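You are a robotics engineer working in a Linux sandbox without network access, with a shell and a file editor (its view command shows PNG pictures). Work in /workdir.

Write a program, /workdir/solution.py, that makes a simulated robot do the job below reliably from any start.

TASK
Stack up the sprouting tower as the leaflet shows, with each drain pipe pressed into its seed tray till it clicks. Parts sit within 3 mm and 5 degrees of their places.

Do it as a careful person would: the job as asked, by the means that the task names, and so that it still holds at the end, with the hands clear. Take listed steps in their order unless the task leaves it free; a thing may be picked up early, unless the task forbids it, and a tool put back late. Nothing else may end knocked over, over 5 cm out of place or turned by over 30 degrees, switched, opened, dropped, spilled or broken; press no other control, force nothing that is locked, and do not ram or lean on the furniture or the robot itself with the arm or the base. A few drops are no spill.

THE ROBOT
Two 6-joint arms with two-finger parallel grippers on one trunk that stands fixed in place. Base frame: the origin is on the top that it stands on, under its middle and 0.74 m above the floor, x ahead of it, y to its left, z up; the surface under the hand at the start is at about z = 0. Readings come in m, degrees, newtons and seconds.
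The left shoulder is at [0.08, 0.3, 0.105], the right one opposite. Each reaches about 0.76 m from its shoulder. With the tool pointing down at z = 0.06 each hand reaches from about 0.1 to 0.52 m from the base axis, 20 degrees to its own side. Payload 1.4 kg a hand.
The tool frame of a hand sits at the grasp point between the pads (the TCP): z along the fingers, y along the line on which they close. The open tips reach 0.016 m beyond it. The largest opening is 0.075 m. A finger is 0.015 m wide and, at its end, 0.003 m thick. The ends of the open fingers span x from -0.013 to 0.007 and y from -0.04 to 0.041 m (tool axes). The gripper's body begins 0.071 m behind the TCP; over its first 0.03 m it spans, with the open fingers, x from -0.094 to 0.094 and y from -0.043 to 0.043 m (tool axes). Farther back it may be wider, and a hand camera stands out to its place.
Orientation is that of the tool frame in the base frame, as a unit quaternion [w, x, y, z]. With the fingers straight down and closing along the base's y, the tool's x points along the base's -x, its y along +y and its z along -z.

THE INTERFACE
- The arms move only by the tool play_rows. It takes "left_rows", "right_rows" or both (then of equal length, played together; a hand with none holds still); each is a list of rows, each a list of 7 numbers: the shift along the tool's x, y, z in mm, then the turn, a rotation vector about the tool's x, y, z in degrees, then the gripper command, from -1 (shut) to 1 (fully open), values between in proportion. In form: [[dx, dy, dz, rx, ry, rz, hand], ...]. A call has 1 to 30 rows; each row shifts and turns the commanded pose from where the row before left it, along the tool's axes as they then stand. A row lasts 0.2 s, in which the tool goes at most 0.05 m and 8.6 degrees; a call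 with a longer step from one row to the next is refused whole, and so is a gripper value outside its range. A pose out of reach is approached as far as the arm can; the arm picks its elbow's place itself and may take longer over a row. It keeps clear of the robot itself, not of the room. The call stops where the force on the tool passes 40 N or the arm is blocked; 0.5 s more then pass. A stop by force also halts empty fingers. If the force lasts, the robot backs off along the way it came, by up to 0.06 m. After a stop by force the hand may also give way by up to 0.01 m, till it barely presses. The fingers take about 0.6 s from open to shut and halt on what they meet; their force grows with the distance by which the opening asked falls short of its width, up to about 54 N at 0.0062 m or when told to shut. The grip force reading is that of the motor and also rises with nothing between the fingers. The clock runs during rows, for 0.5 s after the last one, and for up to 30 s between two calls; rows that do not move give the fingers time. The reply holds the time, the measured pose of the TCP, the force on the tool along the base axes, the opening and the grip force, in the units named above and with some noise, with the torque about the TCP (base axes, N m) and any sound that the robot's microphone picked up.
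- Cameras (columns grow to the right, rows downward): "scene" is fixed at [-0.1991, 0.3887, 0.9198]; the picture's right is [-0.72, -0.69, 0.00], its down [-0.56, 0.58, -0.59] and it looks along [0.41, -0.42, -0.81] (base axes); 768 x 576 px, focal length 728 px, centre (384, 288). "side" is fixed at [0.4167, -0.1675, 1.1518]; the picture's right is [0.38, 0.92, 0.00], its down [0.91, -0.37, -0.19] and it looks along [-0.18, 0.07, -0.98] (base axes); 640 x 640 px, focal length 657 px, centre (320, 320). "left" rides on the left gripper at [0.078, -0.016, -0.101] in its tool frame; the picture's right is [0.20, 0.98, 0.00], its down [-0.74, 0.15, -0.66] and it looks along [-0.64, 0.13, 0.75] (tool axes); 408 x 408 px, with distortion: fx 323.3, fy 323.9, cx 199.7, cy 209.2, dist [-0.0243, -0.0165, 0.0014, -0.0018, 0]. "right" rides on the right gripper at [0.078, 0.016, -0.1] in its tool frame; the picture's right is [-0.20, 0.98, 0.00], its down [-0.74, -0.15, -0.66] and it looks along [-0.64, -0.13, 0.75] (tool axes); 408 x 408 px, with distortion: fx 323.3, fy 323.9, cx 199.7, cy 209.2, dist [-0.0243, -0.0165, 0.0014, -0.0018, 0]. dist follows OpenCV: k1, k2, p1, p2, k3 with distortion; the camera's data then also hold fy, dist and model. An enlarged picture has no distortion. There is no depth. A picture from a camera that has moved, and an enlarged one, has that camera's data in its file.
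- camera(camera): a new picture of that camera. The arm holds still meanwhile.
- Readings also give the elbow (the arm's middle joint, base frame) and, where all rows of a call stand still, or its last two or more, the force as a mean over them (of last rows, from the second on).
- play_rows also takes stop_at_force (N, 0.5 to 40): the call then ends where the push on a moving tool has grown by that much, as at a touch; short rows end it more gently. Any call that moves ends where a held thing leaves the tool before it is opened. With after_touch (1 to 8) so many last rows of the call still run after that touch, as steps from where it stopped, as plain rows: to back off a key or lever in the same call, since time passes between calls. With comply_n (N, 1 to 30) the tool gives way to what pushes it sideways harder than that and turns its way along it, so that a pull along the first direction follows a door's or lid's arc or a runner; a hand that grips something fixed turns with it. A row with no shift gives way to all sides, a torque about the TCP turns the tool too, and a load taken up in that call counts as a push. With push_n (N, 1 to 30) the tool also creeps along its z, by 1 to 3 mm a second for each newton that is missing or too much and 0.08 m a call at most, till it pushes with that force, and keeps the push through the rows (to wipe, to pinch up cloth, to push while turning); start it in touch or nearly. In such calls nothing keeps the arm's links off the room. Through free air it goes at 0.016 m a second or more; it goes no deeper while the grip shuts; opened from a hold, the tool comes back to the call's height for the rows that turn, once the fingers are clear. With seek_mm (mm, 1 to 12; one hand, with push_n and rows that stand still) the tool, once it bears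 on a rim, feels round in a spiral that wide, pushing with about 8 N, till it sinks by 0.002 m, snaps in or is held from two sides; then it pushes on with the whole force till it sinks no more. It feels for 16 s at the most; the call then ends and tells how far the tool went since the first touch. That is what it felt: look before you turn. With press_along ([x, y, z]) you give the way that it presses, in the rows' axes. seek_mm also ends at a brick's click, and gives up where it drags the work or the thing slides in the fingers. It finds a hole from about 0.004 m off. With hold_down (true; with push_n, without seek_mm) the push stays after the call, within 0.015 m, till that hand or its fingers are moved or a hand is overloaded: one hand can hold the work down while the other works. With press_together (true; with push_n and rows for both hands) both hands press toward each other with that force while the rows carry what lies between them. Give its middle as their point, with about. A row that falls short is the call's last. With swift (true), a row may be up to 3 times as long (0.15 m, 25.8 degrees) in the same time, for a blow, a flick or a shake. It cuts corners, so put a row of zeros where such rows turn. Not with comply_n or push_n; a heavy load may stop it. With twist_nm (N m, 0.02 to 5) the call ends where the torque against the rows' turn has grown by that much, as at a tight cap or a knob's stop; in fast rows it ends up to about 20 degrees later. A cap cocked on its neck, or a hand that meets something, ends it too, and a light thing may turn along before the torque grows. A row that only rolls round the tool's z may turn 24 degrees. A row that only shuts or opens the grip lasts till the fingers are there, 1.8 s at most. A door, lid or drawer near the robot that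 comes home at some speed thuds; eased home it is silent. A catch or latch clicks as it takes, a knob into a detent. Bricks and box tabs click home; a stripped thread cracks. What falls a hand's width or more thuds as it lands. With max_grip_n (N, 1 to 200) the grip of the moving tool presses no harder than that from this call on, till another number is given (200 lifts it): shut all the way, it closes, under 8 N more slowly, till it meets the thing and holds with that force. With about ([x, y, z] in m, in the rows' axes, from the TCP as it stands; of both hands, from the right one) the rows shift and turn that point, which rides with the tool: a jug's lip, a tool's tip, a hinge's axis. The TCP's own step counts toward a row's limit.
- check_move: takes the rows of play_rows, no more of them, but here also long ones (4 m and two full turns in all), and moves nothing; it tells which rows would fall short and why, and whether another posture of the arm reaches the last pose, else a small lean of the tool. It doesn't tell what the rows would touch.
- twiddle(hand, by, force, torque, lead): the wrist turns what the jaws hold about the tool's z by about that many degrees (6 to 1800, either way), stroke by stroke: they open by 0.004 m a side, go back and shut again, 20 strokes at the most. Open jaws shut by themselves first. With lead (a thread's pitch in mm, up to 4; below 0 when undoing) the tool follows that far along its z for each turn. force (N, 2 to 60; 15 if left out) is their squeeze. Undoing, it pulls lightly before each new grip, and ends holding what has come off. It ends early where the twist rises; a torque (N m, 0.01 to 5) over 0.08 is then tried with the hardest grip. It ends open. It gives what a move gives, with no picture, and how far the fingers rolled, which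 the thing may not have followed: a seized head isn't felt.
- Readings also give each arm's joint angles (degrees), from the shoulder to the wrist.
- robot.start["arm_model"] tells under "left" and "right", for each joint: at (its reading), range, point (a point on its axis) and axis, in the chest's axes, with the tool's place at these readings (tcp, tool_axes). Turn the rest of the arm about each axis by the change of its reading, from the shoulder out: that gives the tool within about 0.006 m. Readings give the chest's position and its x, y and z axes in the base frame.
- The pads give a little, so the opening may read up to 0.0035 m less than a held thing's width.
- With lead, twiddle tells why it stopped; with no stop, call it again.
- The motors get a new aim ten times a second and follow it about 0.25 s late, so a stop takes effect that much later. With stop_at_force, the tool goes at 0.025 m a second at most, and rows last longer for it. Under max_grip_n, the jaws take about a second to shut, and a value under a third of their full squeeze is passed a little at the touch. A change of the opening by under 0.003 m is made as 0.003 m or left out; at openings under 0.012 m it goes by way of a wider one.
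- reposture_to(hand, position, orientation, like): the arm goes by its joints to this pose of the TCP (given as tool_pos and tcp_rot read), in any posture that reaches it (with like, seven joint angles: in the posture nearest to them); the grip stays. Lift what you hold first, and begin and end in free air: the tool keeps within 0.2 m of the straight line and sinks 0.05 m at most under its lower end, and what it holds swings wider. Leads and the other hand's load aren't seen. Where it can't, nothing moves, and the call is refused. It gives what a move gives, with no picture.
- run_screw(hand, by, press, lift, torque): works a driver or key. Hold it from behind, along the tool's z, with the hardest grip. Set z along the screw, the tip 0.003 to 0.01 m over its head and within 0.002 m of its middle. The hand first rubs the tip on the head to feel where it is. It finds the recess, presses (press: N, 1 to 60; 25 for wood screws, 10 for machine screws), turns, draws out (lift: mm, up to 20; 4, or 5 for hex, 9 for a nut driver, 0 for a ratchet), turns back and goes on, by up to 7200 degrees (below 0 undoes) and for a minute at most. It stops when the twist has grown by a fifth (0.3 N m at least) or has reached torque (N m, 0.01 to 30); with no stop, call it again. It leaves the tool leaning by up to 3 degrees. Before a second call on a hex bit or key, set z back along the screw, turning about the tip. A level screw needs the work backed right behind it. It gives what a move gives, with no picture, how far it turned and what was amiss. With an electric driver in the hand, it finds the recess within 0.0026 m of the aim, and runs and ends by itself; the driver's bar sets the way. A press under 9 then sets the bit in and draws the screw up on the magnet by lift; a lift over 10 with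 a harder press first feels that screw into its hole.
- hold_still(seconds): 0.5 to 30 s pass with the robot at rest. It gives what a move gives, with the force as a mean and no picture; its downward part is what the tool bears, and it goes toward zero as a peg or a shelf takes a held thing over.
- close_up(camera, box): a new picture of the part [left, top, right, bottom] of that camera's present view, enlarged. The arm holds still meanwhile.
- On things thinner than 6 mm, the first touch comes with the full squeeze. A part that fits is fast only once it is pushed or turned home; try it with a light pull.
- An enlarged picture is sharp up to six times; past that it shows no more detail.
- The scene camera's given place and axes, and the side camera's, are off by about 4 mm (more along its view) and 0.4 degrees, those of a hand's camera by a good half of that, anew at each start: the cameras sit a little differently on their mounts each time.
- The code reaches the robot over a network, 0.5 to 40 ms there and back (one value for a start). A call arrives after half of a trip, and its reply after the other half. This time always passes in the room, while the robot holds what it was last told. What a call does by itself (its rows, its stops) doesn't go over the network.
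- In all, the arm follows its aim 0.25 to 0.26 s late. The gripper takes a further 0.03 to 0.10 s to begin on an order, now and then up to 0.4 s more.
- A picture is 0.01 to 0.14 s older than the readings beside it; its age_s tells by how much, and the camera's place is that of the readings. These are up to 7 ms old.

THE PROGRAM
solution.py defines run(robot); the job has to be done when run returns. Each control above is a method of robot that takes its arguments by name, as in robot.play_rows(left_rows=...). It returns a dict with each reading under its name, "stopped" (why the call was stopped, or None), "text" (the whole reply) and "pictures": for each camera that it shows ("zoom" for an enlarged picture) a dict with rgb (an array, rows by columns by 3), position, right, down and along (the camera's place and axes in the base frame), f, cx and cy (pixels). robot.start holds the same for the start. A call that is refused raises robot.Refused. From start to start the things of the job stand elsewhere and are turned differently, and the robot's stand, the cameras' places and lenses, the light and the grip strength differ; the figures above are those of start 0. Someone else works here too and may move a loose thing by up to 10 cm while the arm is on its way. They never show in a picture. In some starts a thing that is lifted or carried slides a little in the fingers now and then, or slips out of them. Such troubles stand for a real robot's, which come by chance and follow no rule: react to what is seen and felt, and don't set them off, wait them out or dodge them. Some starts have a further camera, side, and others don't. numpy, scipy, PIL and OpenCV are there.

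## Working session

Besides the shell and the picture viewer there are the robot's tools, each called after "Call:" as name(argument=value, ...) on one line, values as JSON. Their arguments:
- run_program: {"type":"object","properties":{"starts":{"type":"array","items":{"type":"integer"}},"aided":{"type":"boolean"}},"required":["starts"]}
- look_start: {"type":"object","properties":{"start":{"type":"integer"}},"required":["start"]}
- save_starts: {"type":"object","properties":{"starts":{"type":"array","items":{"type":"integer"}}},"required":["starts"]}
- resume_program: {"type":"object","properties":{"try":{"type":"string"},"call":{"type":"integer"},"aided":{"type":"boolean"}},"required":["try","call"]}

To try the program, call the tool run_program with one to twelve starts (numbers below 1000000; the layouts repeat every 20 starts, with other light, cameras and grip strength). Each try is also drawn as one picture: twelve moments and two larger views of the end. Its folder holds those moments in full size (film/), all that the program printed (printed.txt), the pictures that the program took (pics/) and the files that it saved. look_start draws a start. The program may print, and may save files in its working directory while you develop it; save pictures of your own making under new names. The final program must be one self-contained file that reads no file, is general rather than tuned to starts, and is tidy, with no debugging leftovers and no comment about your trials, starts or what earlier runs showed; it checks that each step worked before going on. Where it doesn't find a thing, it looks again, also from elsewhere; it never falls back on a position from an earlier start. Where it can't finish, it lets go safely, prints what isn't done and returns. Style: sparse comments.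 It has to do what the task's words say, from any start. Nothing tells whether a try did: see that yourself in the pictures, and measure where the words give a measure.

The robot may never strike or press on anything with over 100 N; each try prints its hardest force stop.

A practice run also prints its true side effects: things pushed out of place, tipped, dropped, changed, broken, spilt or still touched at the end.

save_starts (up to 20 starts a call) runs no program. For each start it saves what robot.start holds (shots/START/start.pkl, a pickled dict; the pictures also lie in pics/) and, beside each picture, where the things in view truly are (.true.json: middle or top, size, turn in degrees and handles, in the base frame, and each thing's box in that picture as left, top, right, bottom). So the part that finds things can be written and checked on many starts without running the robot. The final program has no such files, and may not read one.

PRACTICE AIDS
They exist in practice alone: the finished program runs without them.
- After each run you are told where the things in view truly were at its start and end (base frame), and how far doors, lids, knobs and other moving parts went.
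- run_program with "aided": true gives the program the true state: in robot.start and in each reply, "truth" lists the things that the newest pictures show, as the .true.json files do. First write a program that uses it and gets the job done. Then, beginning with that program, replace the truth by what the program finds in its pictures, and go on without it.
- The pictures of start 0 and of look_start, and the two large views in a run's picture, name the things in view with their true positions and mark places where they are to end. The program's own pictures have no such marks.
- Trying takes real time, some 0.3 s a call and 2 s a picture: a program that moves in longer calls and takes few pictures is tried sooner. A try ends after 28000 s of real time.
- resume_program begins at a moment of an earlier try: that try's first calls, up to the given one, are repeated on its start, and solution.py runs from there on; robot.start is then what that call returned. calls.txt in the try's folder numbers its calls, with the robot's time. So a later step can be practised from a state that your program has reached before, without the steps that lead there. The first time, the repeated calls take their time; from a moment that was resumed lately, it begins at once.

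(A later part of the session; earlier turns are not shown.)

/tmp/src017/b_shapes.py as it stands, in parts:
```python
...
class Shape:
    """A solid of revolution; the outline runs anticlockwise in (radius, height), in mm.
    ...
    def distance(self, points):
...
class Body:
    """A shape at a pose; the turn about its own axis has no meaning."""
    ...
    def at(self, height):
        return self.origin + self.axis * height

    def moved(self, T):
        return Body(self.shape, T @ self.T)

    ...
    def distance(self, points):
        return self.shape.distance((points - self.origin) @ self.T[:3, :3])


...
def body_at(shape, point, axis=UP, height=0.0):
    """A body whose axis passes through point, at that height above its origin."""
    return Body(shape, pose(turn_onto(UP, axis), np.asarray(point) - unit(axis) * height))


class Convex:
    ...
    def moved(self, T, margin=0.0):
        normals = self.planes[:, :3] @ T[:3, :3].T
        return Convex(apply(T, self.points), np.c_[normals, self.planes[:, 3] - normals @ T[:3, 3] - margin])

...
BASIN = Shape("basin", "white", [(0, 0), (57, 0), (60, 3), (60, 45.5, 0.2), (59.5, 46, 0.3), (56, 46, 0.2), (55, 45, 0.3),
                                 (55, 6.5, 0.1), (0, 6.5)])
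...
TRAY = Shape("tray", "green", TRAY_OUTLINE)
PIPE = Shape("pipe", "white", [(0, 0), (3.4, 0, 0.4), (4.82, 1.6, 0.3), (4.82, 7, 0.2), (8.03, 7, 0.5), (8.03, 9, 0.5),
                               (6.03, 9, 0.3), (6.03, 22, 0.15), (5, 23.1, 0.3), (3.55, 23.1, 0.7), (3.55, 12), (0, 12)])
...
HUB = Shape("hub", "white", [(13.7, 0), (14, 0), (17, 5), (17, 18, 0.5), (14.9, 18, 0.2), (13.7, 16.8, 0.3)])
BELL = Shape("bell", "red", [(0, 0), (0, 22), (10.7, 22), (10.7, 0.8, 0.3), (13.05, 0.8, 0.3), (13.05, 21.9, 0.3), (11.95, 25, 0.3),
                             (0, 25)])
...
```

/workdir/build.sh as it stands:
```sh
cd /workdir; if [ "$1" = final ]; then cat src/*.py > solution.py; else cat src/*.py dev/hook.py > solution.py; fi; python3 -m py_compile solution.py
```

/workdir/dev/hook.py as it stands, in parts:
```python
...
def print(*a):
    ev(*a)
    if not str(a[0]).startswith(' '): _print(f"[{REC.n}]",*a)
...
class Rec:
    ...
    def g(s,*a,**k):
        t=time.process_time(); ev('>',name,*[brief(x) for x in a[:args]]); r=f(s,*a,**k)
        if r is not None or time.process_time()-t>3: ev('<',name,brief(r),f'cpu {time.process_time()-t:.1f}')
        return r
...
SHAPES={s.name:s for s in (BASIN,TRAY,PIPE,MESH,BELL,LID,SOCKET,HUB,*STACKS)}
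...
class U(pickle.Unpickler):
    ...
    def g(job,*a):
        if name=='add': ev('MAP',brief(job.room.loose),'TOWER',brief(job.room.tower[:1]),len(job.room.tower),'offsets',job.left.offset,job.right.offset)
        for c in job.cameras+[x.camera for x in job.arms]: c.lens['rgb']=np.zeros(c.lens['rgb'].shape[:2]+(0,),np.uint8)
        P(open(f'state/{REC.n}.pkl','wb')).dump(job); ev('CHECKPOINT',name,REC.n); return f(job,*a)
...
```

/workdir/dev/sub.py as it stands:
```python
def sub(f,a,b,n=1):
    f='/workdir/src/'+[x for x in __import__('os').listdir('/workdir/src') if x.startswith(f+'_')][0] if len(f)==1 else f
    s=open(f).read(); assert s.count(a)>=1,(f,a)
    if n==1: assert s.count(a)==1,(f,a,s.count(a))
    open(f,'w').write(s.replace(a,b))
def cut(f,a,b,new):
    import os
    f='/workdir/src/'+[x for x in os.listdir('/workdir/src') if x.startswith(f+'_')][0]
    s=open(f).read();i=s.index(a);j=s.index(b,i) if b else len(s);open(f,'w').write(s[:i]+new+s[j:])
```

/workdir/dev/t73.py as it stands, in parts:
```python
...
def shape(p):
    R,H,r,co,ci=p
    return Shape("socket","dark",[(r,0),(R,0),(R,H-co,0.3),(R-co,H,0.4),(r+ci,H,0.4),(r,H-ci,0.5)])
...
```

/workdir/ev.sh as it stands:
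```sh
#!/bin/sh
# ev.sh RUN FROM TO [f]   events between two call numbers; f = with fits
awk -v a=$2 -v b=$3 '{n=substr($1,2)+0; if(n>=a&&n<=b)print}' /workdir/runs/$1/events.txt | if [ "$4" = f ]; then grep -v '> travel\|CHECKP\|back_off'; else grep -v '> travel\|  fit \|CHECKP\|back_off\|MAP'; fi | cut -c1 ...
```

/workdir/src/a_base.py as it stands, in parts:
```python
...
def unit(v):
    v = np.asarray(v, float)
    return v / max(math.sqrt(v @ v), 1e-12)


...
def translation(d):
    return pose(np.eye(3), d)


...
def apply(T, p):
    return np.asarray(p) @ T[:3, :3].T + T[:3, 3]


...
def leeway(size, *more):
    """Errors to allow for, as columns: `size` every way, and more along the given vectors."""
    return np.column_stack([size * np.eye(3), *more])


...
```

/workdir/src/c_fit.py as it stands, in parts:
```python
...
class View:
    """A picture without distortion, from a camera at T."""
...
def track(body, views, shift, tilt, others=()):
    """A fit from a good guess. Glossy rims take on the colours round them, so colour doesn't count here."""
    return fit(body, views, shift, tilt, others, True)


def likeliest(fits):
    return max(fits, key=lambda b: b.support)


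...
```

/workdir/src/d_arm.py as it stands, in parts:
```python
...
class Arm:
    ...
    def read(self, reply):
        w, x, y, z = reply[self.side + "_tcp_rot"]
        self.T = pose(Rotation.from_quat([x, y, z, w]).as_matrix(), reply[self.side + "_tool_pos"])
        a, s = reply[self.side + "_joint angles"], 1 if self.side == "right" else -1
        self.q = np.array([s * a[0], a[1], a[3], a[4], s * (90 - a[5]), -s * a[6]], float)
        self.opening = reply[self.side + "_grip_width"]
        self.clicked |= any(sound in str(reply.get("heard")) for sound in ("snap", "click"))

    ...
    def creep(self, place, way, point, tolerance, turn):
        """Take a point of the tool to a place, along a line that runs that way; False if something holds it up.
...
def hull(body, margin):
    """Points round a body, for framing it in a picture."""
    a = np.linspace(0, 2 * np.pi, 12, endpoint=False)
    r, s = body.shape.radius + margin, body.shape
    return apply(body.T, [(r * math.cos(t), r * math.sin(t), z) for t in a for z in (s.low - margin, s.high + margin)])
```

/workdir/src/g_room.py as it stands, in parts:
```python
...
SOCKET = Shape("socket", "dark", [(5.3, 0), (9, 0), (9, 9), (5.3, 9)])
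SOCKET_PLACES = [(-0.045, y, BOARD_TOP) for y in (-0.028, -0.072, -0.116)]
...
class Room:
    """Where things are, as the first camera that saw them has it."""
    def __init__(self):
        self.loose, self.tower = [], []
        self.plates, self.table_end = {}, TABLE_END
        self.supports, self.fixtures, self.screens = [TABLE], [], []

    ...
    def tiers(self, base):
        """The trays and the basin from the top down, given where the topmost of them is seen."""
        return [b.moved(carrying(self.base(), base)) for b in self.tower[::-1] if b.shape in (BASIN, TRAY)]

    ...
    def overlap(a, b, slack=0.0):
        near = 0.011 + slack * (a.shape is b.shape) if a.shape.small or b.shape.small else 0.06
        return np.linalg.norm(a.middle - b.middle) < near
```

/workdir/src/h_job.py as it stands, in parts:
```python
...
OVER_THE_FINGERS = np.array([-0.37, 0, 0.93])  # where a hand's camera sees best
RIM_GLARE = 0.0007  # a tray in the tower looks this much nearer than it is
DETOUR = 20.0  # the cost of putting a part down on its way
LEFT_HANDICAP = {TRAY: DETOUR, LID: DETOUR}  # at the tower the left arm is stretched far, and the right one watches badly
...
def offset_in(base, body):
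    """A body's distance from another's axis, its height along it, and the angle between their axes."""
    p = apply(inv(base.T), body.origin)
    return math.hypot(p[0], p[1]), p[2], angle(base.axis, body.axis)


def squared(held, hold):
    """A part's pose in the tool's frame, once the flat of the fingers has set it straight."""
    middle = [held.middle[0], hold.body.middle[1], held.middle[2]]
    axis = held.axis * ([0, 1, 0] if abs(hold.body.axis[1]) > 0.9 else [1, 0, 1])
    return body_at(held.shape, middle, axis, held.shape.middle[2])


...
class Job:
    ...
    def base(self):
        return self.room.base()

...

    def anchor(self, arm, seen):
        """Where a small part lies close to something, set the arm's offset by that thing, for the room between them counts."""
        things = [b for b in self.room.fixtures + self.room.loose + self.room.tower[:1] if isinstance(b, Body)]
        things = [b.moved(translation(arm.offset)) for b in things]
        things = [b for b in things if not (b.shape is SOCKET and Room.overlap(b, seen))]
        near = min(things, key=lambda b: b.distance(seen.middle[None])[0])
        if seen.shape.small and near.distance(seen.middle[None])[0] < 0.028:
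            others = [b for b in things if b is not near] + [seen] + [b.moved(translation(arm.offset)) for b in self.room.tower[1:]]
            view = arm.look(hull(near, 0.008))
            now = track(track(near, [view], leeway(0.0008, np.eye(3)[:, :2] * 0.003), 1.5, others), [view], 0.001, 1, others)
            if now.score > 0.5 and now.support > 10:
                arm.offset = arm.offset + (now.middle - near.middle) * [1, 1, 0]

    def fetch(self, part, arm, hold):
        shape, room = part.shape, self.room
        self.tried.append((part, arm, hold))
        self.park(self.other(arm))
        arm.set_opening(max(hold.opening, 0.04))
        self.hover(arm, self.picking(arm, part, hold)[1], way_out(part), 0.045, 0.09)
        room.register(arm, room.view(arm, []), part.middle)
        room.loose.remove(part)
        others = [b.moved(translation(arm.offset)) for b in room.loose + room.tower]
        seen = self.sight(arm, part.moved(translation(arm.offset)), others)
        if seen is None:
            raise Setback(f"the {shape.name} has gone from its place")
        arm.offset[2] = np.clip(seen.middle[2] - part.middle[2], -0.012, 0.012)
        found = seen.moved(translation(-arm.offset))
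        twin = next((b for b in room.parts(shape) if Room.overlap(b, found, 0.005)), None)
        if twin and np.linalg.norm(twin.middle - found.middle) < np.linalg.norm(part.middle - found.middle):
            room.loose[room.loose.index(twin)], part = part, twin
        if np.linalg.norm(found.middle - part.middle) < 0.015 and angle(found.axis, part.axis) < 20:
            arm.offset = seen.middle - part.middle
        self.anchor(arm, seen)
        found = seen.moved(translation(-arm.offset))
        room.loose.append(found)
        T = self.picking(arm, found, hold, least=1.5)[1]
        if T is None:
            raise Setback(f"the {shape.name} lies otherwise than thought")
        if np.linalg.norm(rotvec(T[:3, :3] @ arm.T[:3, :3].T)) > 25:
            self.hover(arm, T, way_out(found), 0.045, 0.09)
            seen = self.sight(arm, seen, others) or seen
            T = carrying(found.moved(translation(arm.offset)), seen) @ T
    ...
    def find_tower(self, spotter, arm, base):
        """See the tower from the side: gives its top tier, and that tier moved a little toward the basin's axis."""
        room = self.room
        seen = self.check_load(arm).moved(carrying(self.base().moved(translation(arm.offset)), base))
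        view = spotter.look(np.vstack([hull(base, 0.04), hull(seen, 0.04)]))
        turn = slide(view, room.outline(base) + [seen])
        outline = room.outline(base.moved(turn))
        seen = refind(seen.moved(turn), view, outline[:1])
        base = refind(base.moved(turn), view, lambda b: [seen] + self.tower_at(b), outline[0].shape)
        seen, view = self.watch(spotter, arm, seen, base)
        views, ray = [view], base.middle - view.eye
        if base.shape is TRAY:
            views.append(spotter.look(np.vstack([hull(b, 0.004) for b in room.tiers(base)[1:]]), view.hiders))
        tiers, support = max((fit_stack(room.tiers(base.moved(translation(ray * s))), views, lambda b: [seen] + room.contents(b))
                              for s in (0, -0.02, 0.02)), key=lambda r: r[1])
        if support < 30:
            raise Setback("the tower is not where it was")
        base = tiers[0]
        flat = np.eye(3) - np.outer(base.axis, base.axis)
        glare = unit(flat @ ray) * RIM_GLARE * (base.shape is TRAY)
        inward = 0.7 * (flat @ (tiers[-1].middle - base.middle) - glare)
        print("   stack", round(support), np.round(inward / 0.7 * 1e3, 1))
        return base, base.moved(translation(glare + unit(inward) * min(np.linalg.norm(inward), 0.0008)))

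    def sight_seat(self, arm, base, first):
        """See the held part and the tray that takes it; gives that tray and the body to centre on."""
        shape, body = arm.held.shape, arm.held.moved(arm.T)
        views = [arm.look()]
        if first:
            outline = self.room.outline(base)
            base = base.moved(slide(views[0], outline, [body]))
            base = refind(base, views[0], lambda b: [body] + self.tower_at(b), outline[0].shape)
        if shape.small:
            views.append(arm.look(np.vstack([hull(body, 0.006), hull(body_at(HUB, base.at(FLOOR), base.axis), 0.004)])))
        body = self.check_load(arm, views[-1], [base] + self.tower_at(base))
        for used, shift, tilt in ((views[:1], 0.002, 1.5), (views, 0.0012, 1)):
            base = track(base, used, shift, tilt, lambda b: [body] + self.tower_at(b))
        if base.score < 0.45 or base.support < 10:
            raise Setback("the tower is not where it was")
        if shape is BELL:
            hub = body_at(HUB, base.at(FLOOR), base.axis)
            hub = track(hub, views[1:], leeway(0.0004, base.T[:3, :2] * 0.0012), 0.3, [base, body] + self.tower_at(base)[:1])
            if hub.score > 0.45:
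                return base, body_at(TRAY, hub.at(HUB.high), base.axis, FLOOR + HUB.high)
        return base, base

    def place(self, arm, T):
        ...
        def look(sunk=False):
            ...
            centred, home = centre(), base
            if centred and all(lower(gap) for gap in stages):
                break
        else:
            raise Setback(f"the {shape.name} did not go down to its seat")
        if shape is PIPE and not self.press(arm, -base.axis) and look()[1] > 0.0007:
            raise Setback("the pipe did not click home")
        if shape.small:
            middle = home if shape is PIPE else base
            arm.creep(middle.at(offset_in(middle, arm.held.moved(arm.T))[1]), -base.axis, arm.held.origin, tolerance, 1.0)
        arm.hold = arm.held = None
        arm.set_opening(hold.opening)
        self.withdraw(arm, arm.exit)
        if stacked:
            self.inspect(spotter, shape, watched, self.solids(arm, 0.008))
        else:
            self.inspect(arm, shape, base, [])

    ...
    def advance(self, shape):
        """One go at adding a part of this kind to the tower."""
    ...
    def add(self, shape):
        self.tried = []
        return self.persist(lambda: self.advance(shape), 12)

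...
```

View /tmp/m.png

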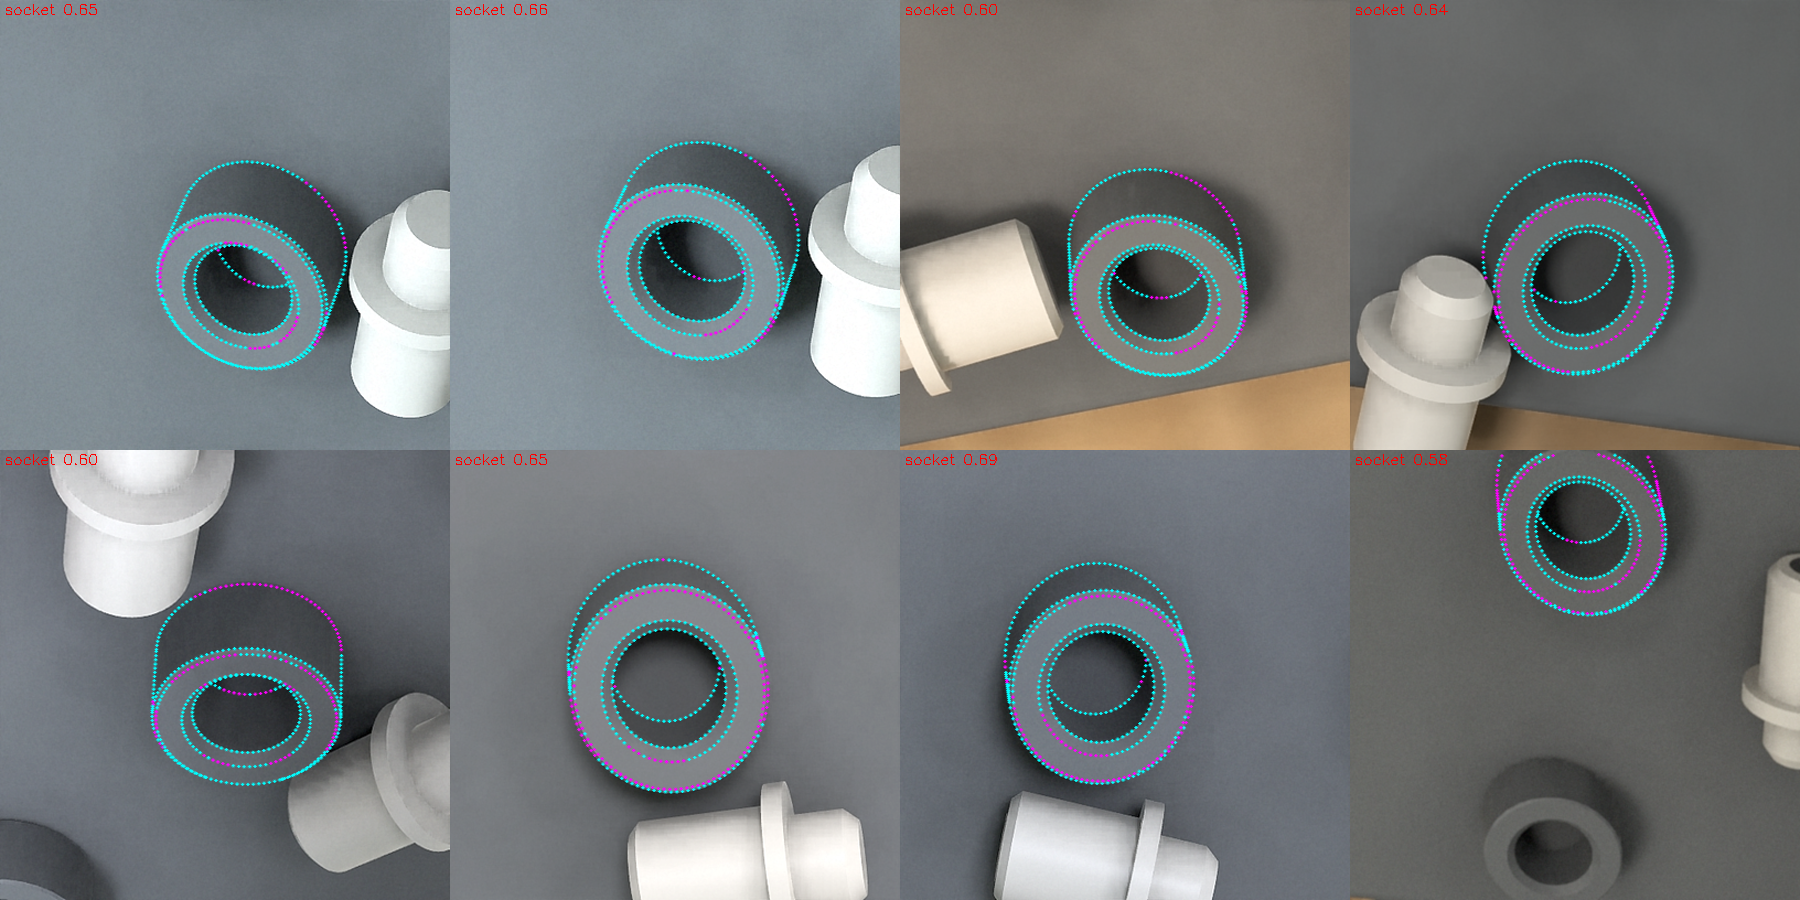

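```bash
cd /workdir && cat > dev/t74.py <<'EOF'
exec(open('/workdir/dev/ov.py').read().split("if __name__")[0])
import time
cases=pickle.load(open('/tmp/sock.pkl','rb'))
S=Shape("socket","dark",[(5.4,0),(9.4,0),(9.4,9,0.5),(6.4,9,0.4),(5.4,8,0.5)])
for c in cases:
    o=[Body(SHAPES[n],T) for n,T in c[5]];v=View(c[2],c[3],[]);g=Body(S,c[4]);t=time.time()
    starts=[g.moved(translation([x,y,0])) for x in (-.007,0,.007) for y in (-.007,0,.007)]
    a=likeliest(track(b,[v],leeway(0.0008,np.eye(3)[:,:2]*0.003),1,o) for b in starts);a=track(a,[v],0.001,1,o);t1=time.time()
    b=track(track(g,[v],leeway(0.0008,np.eye(3)[:,:2]*0.003),1.5,o),[v],0.001,1,o)
    print(c[0][4:],c[1],f'{a.score:.2f} {a.support:.0f}',np.round((a.origin-g.origin)*1e3,1),f'{t1-t:.1f}s | {b.score:.2f}',np.round((b.origin-a.origin)*1e3,1))
EOF
python3 dev/t74.py; grep -n "fixtures\|SOCKET" src/*.py dev/*.py | grep -v "^dev/t[0-46-9]"; sed -n '/^class Body/,/^def /p' src/b_shapes.py | head -40
```

```text
start50 954 0.59 63 [4.  0.3 0.3] 0.9s | 0.59 [ 0. -0. -0.]
start50 1233 0.59 65 [ 2.5 -3.1 -1. ] 0.9s | 0.59 [0. 0. 0.]
start50 1244 0.58 63 [-0.4 -0.3 -1.1] 1.0s | 0.57 [-0.  0.  0.]
start50 1255 0.61 70 [ 1.7 -2.4 -1.4] 0.9s | 0.61 [0. 0. 0.]
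start50 1263 0.63 75 [ 0.4 -1.8 -1.9] 0.9s | 0.63 [ 0. -0. -0.]
start52 697 0.36 13 [-1.4 -4.4 -1. ] 0.9s | 0.36 [ 0.  -0.7 -0.6]
start53 628 0.53 41 [ 2.3 -2.3 -0.8] 0.6s | 0.53 [-0.   0.   0.1]
start54 127 0.54 54 [ 1.5 -3.4  0.1] 0.8s | 0.54 [-0.  0.  0.]
start54 1125 0.47 35 [ 3.   0.  -2.3] 0.8s | 0.47 [-0.1  0.   0.1]
start56 193 0.47 24 [ 4.7 -3.   1. ] 0.6s | 0.47 [-0.1 -0.1  0.1]
start57 692 0.57 62 [ 0.5 -2.5 -0.9] 1.0s | 0.57 [ 0.  0. -0.]
start58 54 0.54 28 [ 2.4 -1.2  0. ] 0.6s | 0.54 [-0.  -0.1 -0.1]
start59 54 0.59 62 [ 2.  -4.2 -1.4] 0.9s | 0.59 [ 0. -0. -0.]
start62 67 0.56 53 [-1.9 -1.5 -0.4] 0.8s | 0.56 [-0. -0.  0.]
start65 58 0.53 49 [ 2.7  0.3 -2.5] 0.8s | 0.55 [ 0.3  0.2 -0.2]
start65 944 0.41 24 [ 2.9 -0.1  0.1] 0.8s | 0.41 [-0.1 -0.   0.1]
start69 688 0.49 42 [-0.7 -3.   0.3] 1.0s | 0.49 [-0.   0.   0.1]
start70 399 0.56 55 [ 1.7  1.  -0. ] 0.9s | 0.56 [-0.  0.  0.]
start70 705 0.61 64 [ 0.2 -2.4 -0.6] 0.8s | 0.61 [0. 0. 0.]
start70 716 0.63 77 [-0.6 -0.1 -0.9] 1.0s | 0.63 [ 0.  0. -0.]
start70 727 0.58 62 [ 1.6 -2.2 -1.1] 0.9s | 0.58 [0. 0. 0.]
start70 735 0.66 82 [ 0.1 -1.9 -1.7] 0.9s | 0.66 [ 0.  0. -0.]
start71 107 0.62 73 [ 1.5 -2.4  0.2] 1.0s | 0.62 [-0. -0. -0.]
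start71 326 0.56 57 [-2.   0.6 -0.2] 0.9s | 0.56 [-0.  0. -0.]
start76 653 0.44 31 [ 0.6  2.6 -2.2] 1.0s | 0.43 [-0.1 -0.2  0.3]
start77 125 0.61 37 [ 6.8  8.5 -2.1] 0.8s | 0.16 [-4.  -7.7  2.6]
start77 369 0.55 54 [7.3 8.2 0. ] 0.8s | 0.21 [-7.  -3.8 -0.4]
start77 416 0.54 52 [ 7.   8.2 -0.3] 0.8s | 0.16 [-10.2 -10.   -0. ]
start77 474 0.53 50 [ 7.4  8.  -0.2] 0.8s | 0.22 [-6.3 -2.2  0.3]
start77 524 0.55 54 [ 7.4  8.3 -0.5] 0.8s | 0.21 [-6.4 -2.3  0.3]
start77 706 0.44 31 [11.1  6.7 -0.4] 0.9s | 0.14 [-7.7 -7.5  0.6]
start81 421 0.46 36 [ 1.  -3.4 -3.6] 1.0s | 0.46 [-0.1  0.1  0.2]
start81 733 0.49 36 [ 0.7 -6.8 -1.2] 0.5s | 0.18 [2.  4.7 1.2]
start82 49 0.58 57 [ 1.7 -2.2  1.8] 0.8s | 0.58 [-0. -0.  0.]
start86 717 0.53 48 [ 1.9 -0.2  1.6] 0.8s | 0.53 [0. 0. 0.]
start86 726 0.47 39 [ 4.   0.8 -1.3] 0.9s | 0.52 [-0.9 -0.1  1.2]
start86 737 0.00 0 [-7. -7.  0.] 0.1s | 0.00 [7. 7. 0.]
start87 51 0.50 45 [ 1.  -1.9 -1.6] 0.9s | 0.50 [-0. -0.  0.]
start88 55 0.55 55 [-1.1 -0.2 -1. ] 0.9s | 0.55 [-0.   0.1  0.1]
start88 166 0.54 53 [-1.5 -1.3 -0.1] 0.9s | 0.54 [ 0. -0. -0.]
start88 767 0.63 66 [ 1.4 -2.5 -0.3] 0.8s | 0.63 [-0.  0.  0.]
src/g_room.py:10:SOCKET = Shape("socket", "dark", [(5.3, 0), (9, 0), (9, 9), (5.3, 9)])
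src/g_room.py:11:SOCKET_PLACES = [(-0.045, y, BOARD_TOP) for y in (-0.028, -0.072, -0.116)]
src/g_room.py:30:        self.supports, self.fixtures, self.screens = [TABLE], [], []
src/g_room.py:44:        self.fixtures, self.screens = MAST + [box((-1, 1), (-2, self.table_end), (0, 1))], list(MAST)
src/g_room.py:47:            self.fixtures += [STAND.moved(places["leaflet"], 0.003), BEHIND_STAND.moved(places["leaflet"])]
src/g_room.py:49:            self.fixtures += [body_at(SOCKET, apply(places["tray board"], p)) for p in SOCKET_PLACES]
src/g_room.py:50:            self.fixtures.append(BESIDE_BOARD.moved(places["tray board"]))
src/h_job.py:63:        things = [s.moved(shift) for s in room.fixtures + room.loose + room.tower if s not in leave_out]
src/h_job.py:405:        things = [b for b in self.room.fixtures + self.room.loose + self.room.tower[:1] if isinstance(b, Body)]
src/h_job.py:407:        things = [b for b in things if not (b.shape is SOCKET and Room.overlap(b, seen))]
dev/dims2.py:11:def oth(b,s): return [Body(SOCKET,b.T@translation([0,0,-0.0021]))] if s else []
dev/hook.py:106:SHAPES={s.name:s for s in (BASIN,TRAY,PIPE,MESH,BELL,LID,SOCKET,HUB,*STACKS)}
dev/run.py:4:SHAPES={s.name:s for s in (BASIN,TRAY,PIPE,MESH,BELL,LID,SOCKET,HUB,*STACKS)}
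dev/solution_011.py:1097:SOCKET = Shape("socket", "dark", [(5.3, 0), (9, 0), (9, 9), (5.3, 9)])
dev/solution_011.py:1098:SOCKET_PLACES = [(-0.045, y, BOARD_TOP) for y in (-0.028, -0.072, -0.116)]
dev/solution_011.py:1110:        self.supports, self.fixtures, self.screens = [TABLE], list(MAST), list(MAST)
dev/solution_011.py:1123:        self.fixtures, self.screens = list(MAST), list(MAST)
dev/solution_011.py:1126:            self.fixtures += [STAND.moved(places["leaflet"], 0.003), BEHIND_STAND.moved(places["leaflet"])]
dev/solution_011.py:1128:            self.fixtures += [body_at(SOCKET, apply(places["tray board"], p)) for p in SOCKET_PLACES]
dev/solution_011.py:1129:            self.fixtures.append(BESIDE_BOARD.moved(places["tray board"]))
dev/solution_011.py:1289:        things = [s.moved(shift) for s in room.fixtures + room.loose + room.tower if s not in leave_out]
dev/solution_011.py:1921:SHAPES={s.name:s for s in (BASIN,TRAY,PIPE,MESH,BELL,LID,SOCKET,HUB)}
dev/t52.py:5:        old=mapped(k);job=Job(Fake(k));job.room=old.room;w=world(k).room;job.room.table_end=w.table_end;job.room.fixtures=job.room.fixtures+[box((-1, 1), (-2, w.table_end), (0, 1))]
class Body:
    """A shape at a pose; the turn about its own axis has no meaning."""

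    def __init__(self, shape, T):
        self.shape, self.T, self.extent = shape, T, shape.extent

    @property
    def origin(self):
        return self.T[:3, 3]

    @property
    def axis(self):
        return self.T[:3, 2]

    @property
    def middle(self):
        return apply(self.T, self.shape.middle)

    def at(self, height):
        return self.origin + self.axis * height

    def moved(self, T):
        return Body(self.shape, T @ self.T)

    def first_hit(self, eye, points):
        back = inv(self.T)
        return self.shape.first_hit(apply(back, eye), apply(back, points))

    def distance(self, points):
        return self.shape.distance((points - self.origin) @ self.T[:3, :3])


def turn_onto(a, b):
```

```bash
cd /workdir && cat > /tmp/e2.py <<'EOF'
import sys
sys.path.insert(0,'/workdir/dev')
from sub import sub, cut
sub('g','''[(5.3, 0), (9, 0), (9, 9), (5.3, 9)])''','''[(5.4, 0), (9.4, 0), (9.4, 9, 0.5), (6.4, 9, 0.4), (5.4, 8, 0.5)])''')
sub('g','''        self.loose, self.tower = [], []
''','''        self.loose, self.tower, self.sockets = [], [], []
''')
sub('g','''            self.fixtures += [body_at(SOCKET, apply(places["tray board"], p)) for p in SOCKET_PLACES]
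''','''            self.sockets = [body_at(SOCKET, apply(places["tray board"], p)) for p in SOCKET_PLACES]
''')
sub('h','''room.fixtures + room.loose + room.tower if s not in leave_out]''','''room.fixtures + room.sockets + room.loose + room.tower if s not in leave_out]''')
cut('h','''    def anchor(self, arm, seen):''','''    def fetch(self''','''    def anchor(self, arm, seen):
        """Map the things close to a small part by the same camera, for the room between them counts."""
        room = self.room
        sockets = sorted((b for b in room.sockets if not Room.overlap(b, seen.moved(translation(-arm.offset)))),
                         key=lambda b: np.linalg.norm(b.middle + arm.offset - seen.middle))
        for thing in room.tower[:1] + sockets[:1] + room.loose:
            body = thing.moved(translation(arm.offset))
            if body.distance(seen.middle[None])[0] > 0.028:
                continue
            others = [b.moved(translation(arm.offset)) for b in room.tower + room.loose if b is not thing] + [seen]
            view, spread = arm.look(hull(body, 0.012)), (-0.007, 0, 0.007) if thing.shape is SOCKET else (0,)
            now = likeliest(track(body.moved(translation([x, y, 0])), [view], leeway(0.0008, np.eye(3)[:, :2] * 0.003), 1.5, others)
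                            for x in spread for y in spread)
            now = track(now, [view], 0.001, 1, others)
            shift = (now.middle - body.middle) * [1, 1, 0]
            if now.score < (0.42 if thing.shape is SOCKET else 0.5) or now.support < 15:
                continue
            if thing.shape is BASIN:
                arm.offset = arm.offset + shift
            elif thing.shape is SOCKET:
                room.sockets = [b.moved(translation(shift)) for b in room.sockets]
            else:
                room.loose[room.loose.index(thing)] = thing.moved(translation(shift))

''')
sub('h','''        self.anchor(arm, seen)
''','''        if shape.small:
            self.anchor(arm, seen)
''')
sub('h','''def squared(held, hold):''','''def glare(base, eye):
    """How much farther off a tray in the tower is than its glossy rim makes it look."""
    ray = base.middle - eye
    return unit(ray - base.axis * (ray @ base.axis)) * RIM_GLARE * (base.shape is TRAY)


def squared(held, hold):''')
sub('h','''RIM_GLARE = 0.0007  # a tray in the tower looks this much nearer than it is
''','''RIM_GLARE = 0.0007
''')
sub('h','''        base = tiers[0]
        flat = np.eye(3) - np.outer(base.axis, base.axis)
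        glare = unit(flat @ ray) * RIM_GLARE * (base.shape is TRAY)
        inward = 0.7 * (flat @ (tiers[-1].middle - base.middle) - glare)
''','''        base = tiers[0]
        inward = 0.7 * (tiers[-1].middle - base.at((tiers[-1].middle - base.origin) @ base.axis) - glare(base, view.eye))
''')
sub('h','''translation(glare + unit(inward)''','''translation(glare(base, view.eye) + unit(inward)''')
sub('h','''FLOOR + HUB.high)
        return base, base
''','''FLOOR + HUB.high)
        return base, base if shape.small else base.moved(translation(glare(base, views[0].eye)))
''')
sub('h','''        if shape.small:
            middle = home if shape is PIPE else base
            arm.creep(middle.at(offset_in(middle, arm.held.moved(arm.T))[1]), -base.axis, arm.held.origin, tolerance, 1.0)
''','''        middle = home if shape is PIPE else base
        aside, above, _ = offset_in(middle, arm.held.moved(arm.T))
        if shape.small and aside > (0.0012 if shape is BELL else size):
            arm.creep(middle.at(above), -base.axis, arm.held.origin, tolerance, 1.0)
''')
sub('h','''lambda: self.advance(shape), 12)''','''lambda: self.advance(shape), 16)''')
EOF
python3 /tmp/e2.py; sh build.sh; python3 -c "import solution"; W=170 ./ev.sh 020_start81 55 100; echo ...;  W=170 ./ev.sh 020_start81 745 790; echo ...; W=170 ./ev.sh 020_start81 900 935
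```

```text
[58 84s] < survey None cpu 15.3
[58 84s] > survey (tray) <function Job.advanc
[62 84s] > choose tray
[62 84s] < choose (tray@[0.255 0.19  0.037]/9,152 right hold9) cpu 0.3
[62 84s] > fetch tray@[0.255 0.19  0.037]/9,152 right
[66 96s]     TRUE jar@[0.179 0.615 0.022]/0
[66 96s] > sight right tray@[0.241 0.214 0.037]/9,152
[67 96s] < sight tray@[0.241 0.214 0.04 ]/6,165 cpu 0.6
[68 98s] > close_in right tray@[0.241 0.214 0.04 ]/6,165
[74 103s]     TRUE jar@[0.015 0.615 0.022]/0
[78 107s] Setback: the tray is not where it was
[79 110s] > survey (tray) <function Job.advanc
[81 110s] > choose tray
[81 110s] < choose (tray@[0.448 0.026 0.033]/1,141 right hold7) cpu 0.2
[81 110s] > fetch tray@[0.448 0.026 0.033]/1,141 right
[84 116s] > sight right tray@[0.433 0.044 0.033]/1,141
[85 116s] < sight tray@[0.432 0.045 0.035]/2,-84 cpu 0.5
[86 118s] > close_in right tray@[0.432 0.045 0.035]/2,-84
...
[756 788s]     TRUE pipe@[0.355 0.031 0.017]/103
[758 791s] < fetch left cpu 1.7
[758 791s] > hand_over left
[758 791s] > meeting left right
[758 791s] < meeting ([-50.61   -8.05  112.472  54.858 -11.324  94.906] hold3 [ 0.025 -0.003  0.008]) cpu 0.4
[762 799s] Setback: no free path for the right arm
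[762 799s] > survey (basin) <function Job.advanc
[764 799s] > hand_over left
[764 799s] > meeting left right
[764 799s] < meeting ([-19.317 -27.879 133.642  54.015 -41.872  97.469] hold4 [ 0.028 -0.     0.011]) cpu 0.5
[773 821s] > close_in right pipe@[0.201 0.085 0.177]/48,-120
[786 833s] < hand_over right cpu 2.1
[786 833s] > place right [ 0.28 -0.12  0.16]
[789 846s]     TRUE pipe(-3,3,201/6)
...
[900 939s]    look 0.9 3.9 3.4
[901 940s]     TRUE mesh(-1,0,139/0)
[903 943s]    inspect mesh 0.79 0.8 -0.2 0.1
[903 943s] > survey (bell) <function Job.advanc
[905 943s] > choose bell
[905 943s] < choose (bell@[0.212 0.07  0.013]/90,169 left hold10) cpu 0.1
[905 943s] > fetch bell@[0.212 0.07  0.013]/90,169 left
[911 962s] > sight left bell@[0.196 0.084 0.013]/90,169
[915 962s] Setback: the bell has gone from its place
[915 962s] > survey (bell) <function Job.advanc
[918 962s] > choose bell
[918 962s] < choose (bell@[0.212 0.07  0.013]/90,169 left hold11) cpu 0.1
[918 962s] > fetch bell@[0.212 0.07  0.013]/90,169 left
[921 969s] > sight left bell@[0.196 0.084 0.013]/90,169
[923 969s] < sight bell@[0.197 0.085 0.012]/87,172 cpu 0.9
[924 971s] > close_in left bell@[0.197 0.085 0.012]/87,172
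[933 981s] < fetch left cpu 1.3
[933 981s] > hand_over left
[933 981s] > meeting left right
[933 981s] < meeting ([-26.705 -29.24  123.018  59.694 -32.652  79.266] hold3 [ 0.024 -0.004  0.002]) cpu 0.3
```

```bash
cd /workdir && W=150 ./ev.sh 020_start81 68 78 f | grep fit; W=150 ./ev.sh 020_start71 326 352;  W=150 ./ev.sh 020_start71 336 337 f | grep fit; W=150 ./ev.sh 020_start71 962 973 f| grep -v "fit [sr]"; W=150 ./ev.sh 020_start88 372 385; W=250 ./ev.sh 020_start88 685 705;  python3 dev/ov.py 4 450 020_start81:70,78,913,914 020_start71:335,337,970,972
```

```text
[70 100s]      fit close_in tray 0.61 n237 d0.45 moved [-3.6 -0.1 -1.4] 0.5
[74 103s]      fit close_in tray 0.61 n228 d0.32 moved [ 0.8 -1.   2.2] 0.2
[78 107s]      fit close_in tray 0.71 n177 d0.34 moved [ 3.9 -1.6 -3. ] 1.2
[327 351s] > close_in right pipe@[ 0.286 -0.06   0.016]/98,-145
[335 360s]     TRUE pipe@[ 0.289 -0.06   0.016]/98
[337 362s] Setback: the pipe can't be seen in the fingers
[337 362s] > survey (basin) <function Job.advanc
[339 362s] > set_down right
[339 362s] > resting_place right
[339 362s] < resting_place ([ 0.167 -0.135  0.024] pipe@[ 0.17  -0.129  0.008]/98,165) cpu 1.9
[341 372s]     TRUE pipe@[ 0.17  -0.135  0.02 ]/98
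[342 374s]     TRUE pipe@[ 0.17  -0.134  0.007]/98
[343 376s]     TRUE pipe@[ 0.171 -0.134  0.007]/98
[344 379s] > survey (tray) <function Job.advanc
[346 379s] > choose tray
[346 379s] < choose (tray@[0.247 0.203 0.032]/0,37 right hold9) cpu 0.1
[346 379s] > fetch tray@[0.247 0.203 0.032]/0,37 right
[349 385s] > sight right tray@[0.243 0.203 0.032]/0,37
[350 385s] < sight tray@[0.242 0.201 0.034]/3,-32 cpu 0.4
[351 386s] > close_in right tray@[0.242 0.201 0.034]/3,-32
[337 362s]      fit check_load pipe 0.22 n152 d0.79 moved [-1.5  0.1 -0. ] 0.2
[337 362s]      fit check_load pipe 0.22 n153 d1.17 moved [-1.9  1.  -1.4] 0.4
[337 362s]      fit check_load pipe 0.22 n153 d0.80 moved [-0.  0. -0.] 0.3
[337 362s]      fit check_load pipe 0.24 n151 d1.24 moved [-2.2  1.6 -2.3] 0.7
[337 362s]      fit check_load pipe 0.24 n152 d0.79 moved [ 0.  -0.1  0.1] 0.2
[962 1011s]      fit inspect tray 0.76 n228 d0.25 moved [0.1 1.6 0.2] 0.1
[962 1011s]      fit inspect tray 0.75 n228 d0.24 moved [ 0.  0. -0.] 0.0
[963 1011s]      fit inspect bell 0.79 n272 d0.49 moved [-0.4  0.1  0.2] 0.7
[963 1011s]    inspect bell 0.79 0.3 0.2 0.7
[963 1011s] MAP (lid@[ 0.24  -0.334  0.024]/0,-32) TOWER (basin@[ 0.318 -0.162  0.023]/0,0) 13 offsets [-0.009  0.001 -0.003] [ 0.001 -0.005 -0.001]
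[963 1011s] > survey (lid) <function Job.advanc
[965 1011s] > choose lid
[965 1011s] < choose (lid@[ 0.24  -0.334  0.024]/0,-32 right hold3) cpu 0.0
[965 1011s] > fetch lid@[ 0.24  -0.334  0.024]/0,-32 right
[968 1017s] > sight right lid@[ 0.241 -0.341  0.024]/0,-32
[969 1017s] < sight lid@[ 0.241 -0.34   0.023]/1,-91 cpu 0.3
[970 1018s] > close_in right lid@[ 0.241 -0.34   0.023]/1,-91
[971 1020s]     TRUE lid@[ 0.27  -0.418  0.024]/0
[972 1020s]      fit close_in lid 0.14 n137 d0.77 moved [-0.1  4.  -5.3] 3.1
[972 1020s] Setback: the lid is not where it was
[973 1022s] > survey (lid) <function Job.advanc
[372 406s]    inspect bell 0.63 0.8 0.5 0.7
[372 406s] > survey (tray) <function Job.advanc
[374 406s] > choose tray
[374 406s] < choose (tray@[0.512 0.133 0.031]/8,2 right hold13) cpu 0.1
[374 406s] > fetch tray@[0.512 0.133 0.031]/8,2 right
[377 411s] > sight right tray@[0.509 0.131 0.031]/8,2
[378 411s] < sight tray@[0.509 0.13  0.021]/11,6 cpu 0.4
[378 411s] Setback: the tray lies otherwise than thought
[378 411s] > survey (tray) <function Job.advanc
[380 411s] > choose tray
[380 411s] < choose (tray@[ 0.441 -0.01   0.032]/0,104 right hold7) cpu 0.2
[380 411s] > fetch tray@[ 0.441 -0.01   0.032]/0,104 right
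[383 416s] > sight right tray@[ 0.438 -0.016  0.032]/0,104
[384 416s] < sight tray@[ 0.437 -0.016  0.029]/2,21 cpu 0.4
[385 417s] > close_in right tray@[ 0.437 -0.016  0.029]/2,21
[692 718s]     TRUE tray@[0.51  0.138 0.032]/9
[694 721s] < fetch left cpu 1.0
[694 721s] > set_down left
[694 721s] > resting_place left
[694 721s] < resting_place ([ 0.204 -0.042  0.048] tray@[ 0.153 -0.068  0.024]/0,0) cpu 0.8
[696 730s]     TRUE tray@[ 0.154 -0.056  0.027]/3
[697 732s]     TRUE tray@[ 0.157 -0.065  0.025]/1
[698 734s]     TRUE tray@[ 0.157 -0.066  0.024]/0
[699 735s] Setback: the left arm stopped: out of reach
[700 738s] > survey (tray) <function Job.advancTraceback (most recent call last):
  File "/workdir/dev/ov.py", line 24, in <module>
    ims.append(draw(R.view(n),last,int(sys.argv[2])));cv2.putText(ims[-1],str(n),(int(sys.argv[2])-50,14),0,0.5,(0,0,255),1)
                    ~~~~~~^^^
  File "<string>", line 23, in view
KeyError: 335
```

```bash
cd /workdir && W=150 ./ev.sh 020_start71 327 335 f | grep fit;  W=150 ./ev.sh 020_start81 911 915 f | grep fit | awk '{print $1,$4,$5,$6,$7}' | uniq | head -30 | tr '\n' ';'; python3 dev/ov.py 4 450 020_start81:74,78,913,914 020_start71:326,333,337 020_start88:378
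```

```text
[329 354s]      fit close_in pipe 0.84 n222 d0.27 moved [ 2.2 -1.6 -0.7] 0.7
[331 356s]      fit close_in pipe 0.86 n210 d0.26 moved [ 0.3 -0.1  0.3] 0.1
[334 359s]      fit close_in pipe 0.86 n180 d0.29 moved [0.2 0.2 0.2] 0.2
[913 sight bell 0.53 n184;[913 sight bell 0.55 n184;[913 sight bell 0.55 n183;[913 sight bell 0.55 n184;[913 sight bell 0.55 n183;[914 sight bell 0.53 n184;[914 sight bell 0.54 n184;[914 sight bell 0.53 n183;[914 sight bell 0.54 n184;[914 sight bell 0.53 n183;[915 sight bell 0.53 n184;[915 sight bell 0.54 n184;[915 sight bell 0.54 n183;[915 sight bell 0.54 n184;[915 sight bell 0.54 n183;Traceback (most recent call last):
  File "/workdir/dev/ov.py", line 24, in <module>
    ims.append(draw(R.view(n),last,int(sys.argv[2])));cv2.putText(ims[-1],str(n),(int(sys.argv[2])-50,14),0,0.5,(0,0,255),1)
                    ~~~~~~^^^
  File "<string>", line 23, in view
KeyError: 333
```

```bash
cd /workdir && python3 dev/ov.py 4 450 020_start81:74,78,913,914 020_start71:331,334,337 020_start88:378 && echo ok
```

```text
ok
```

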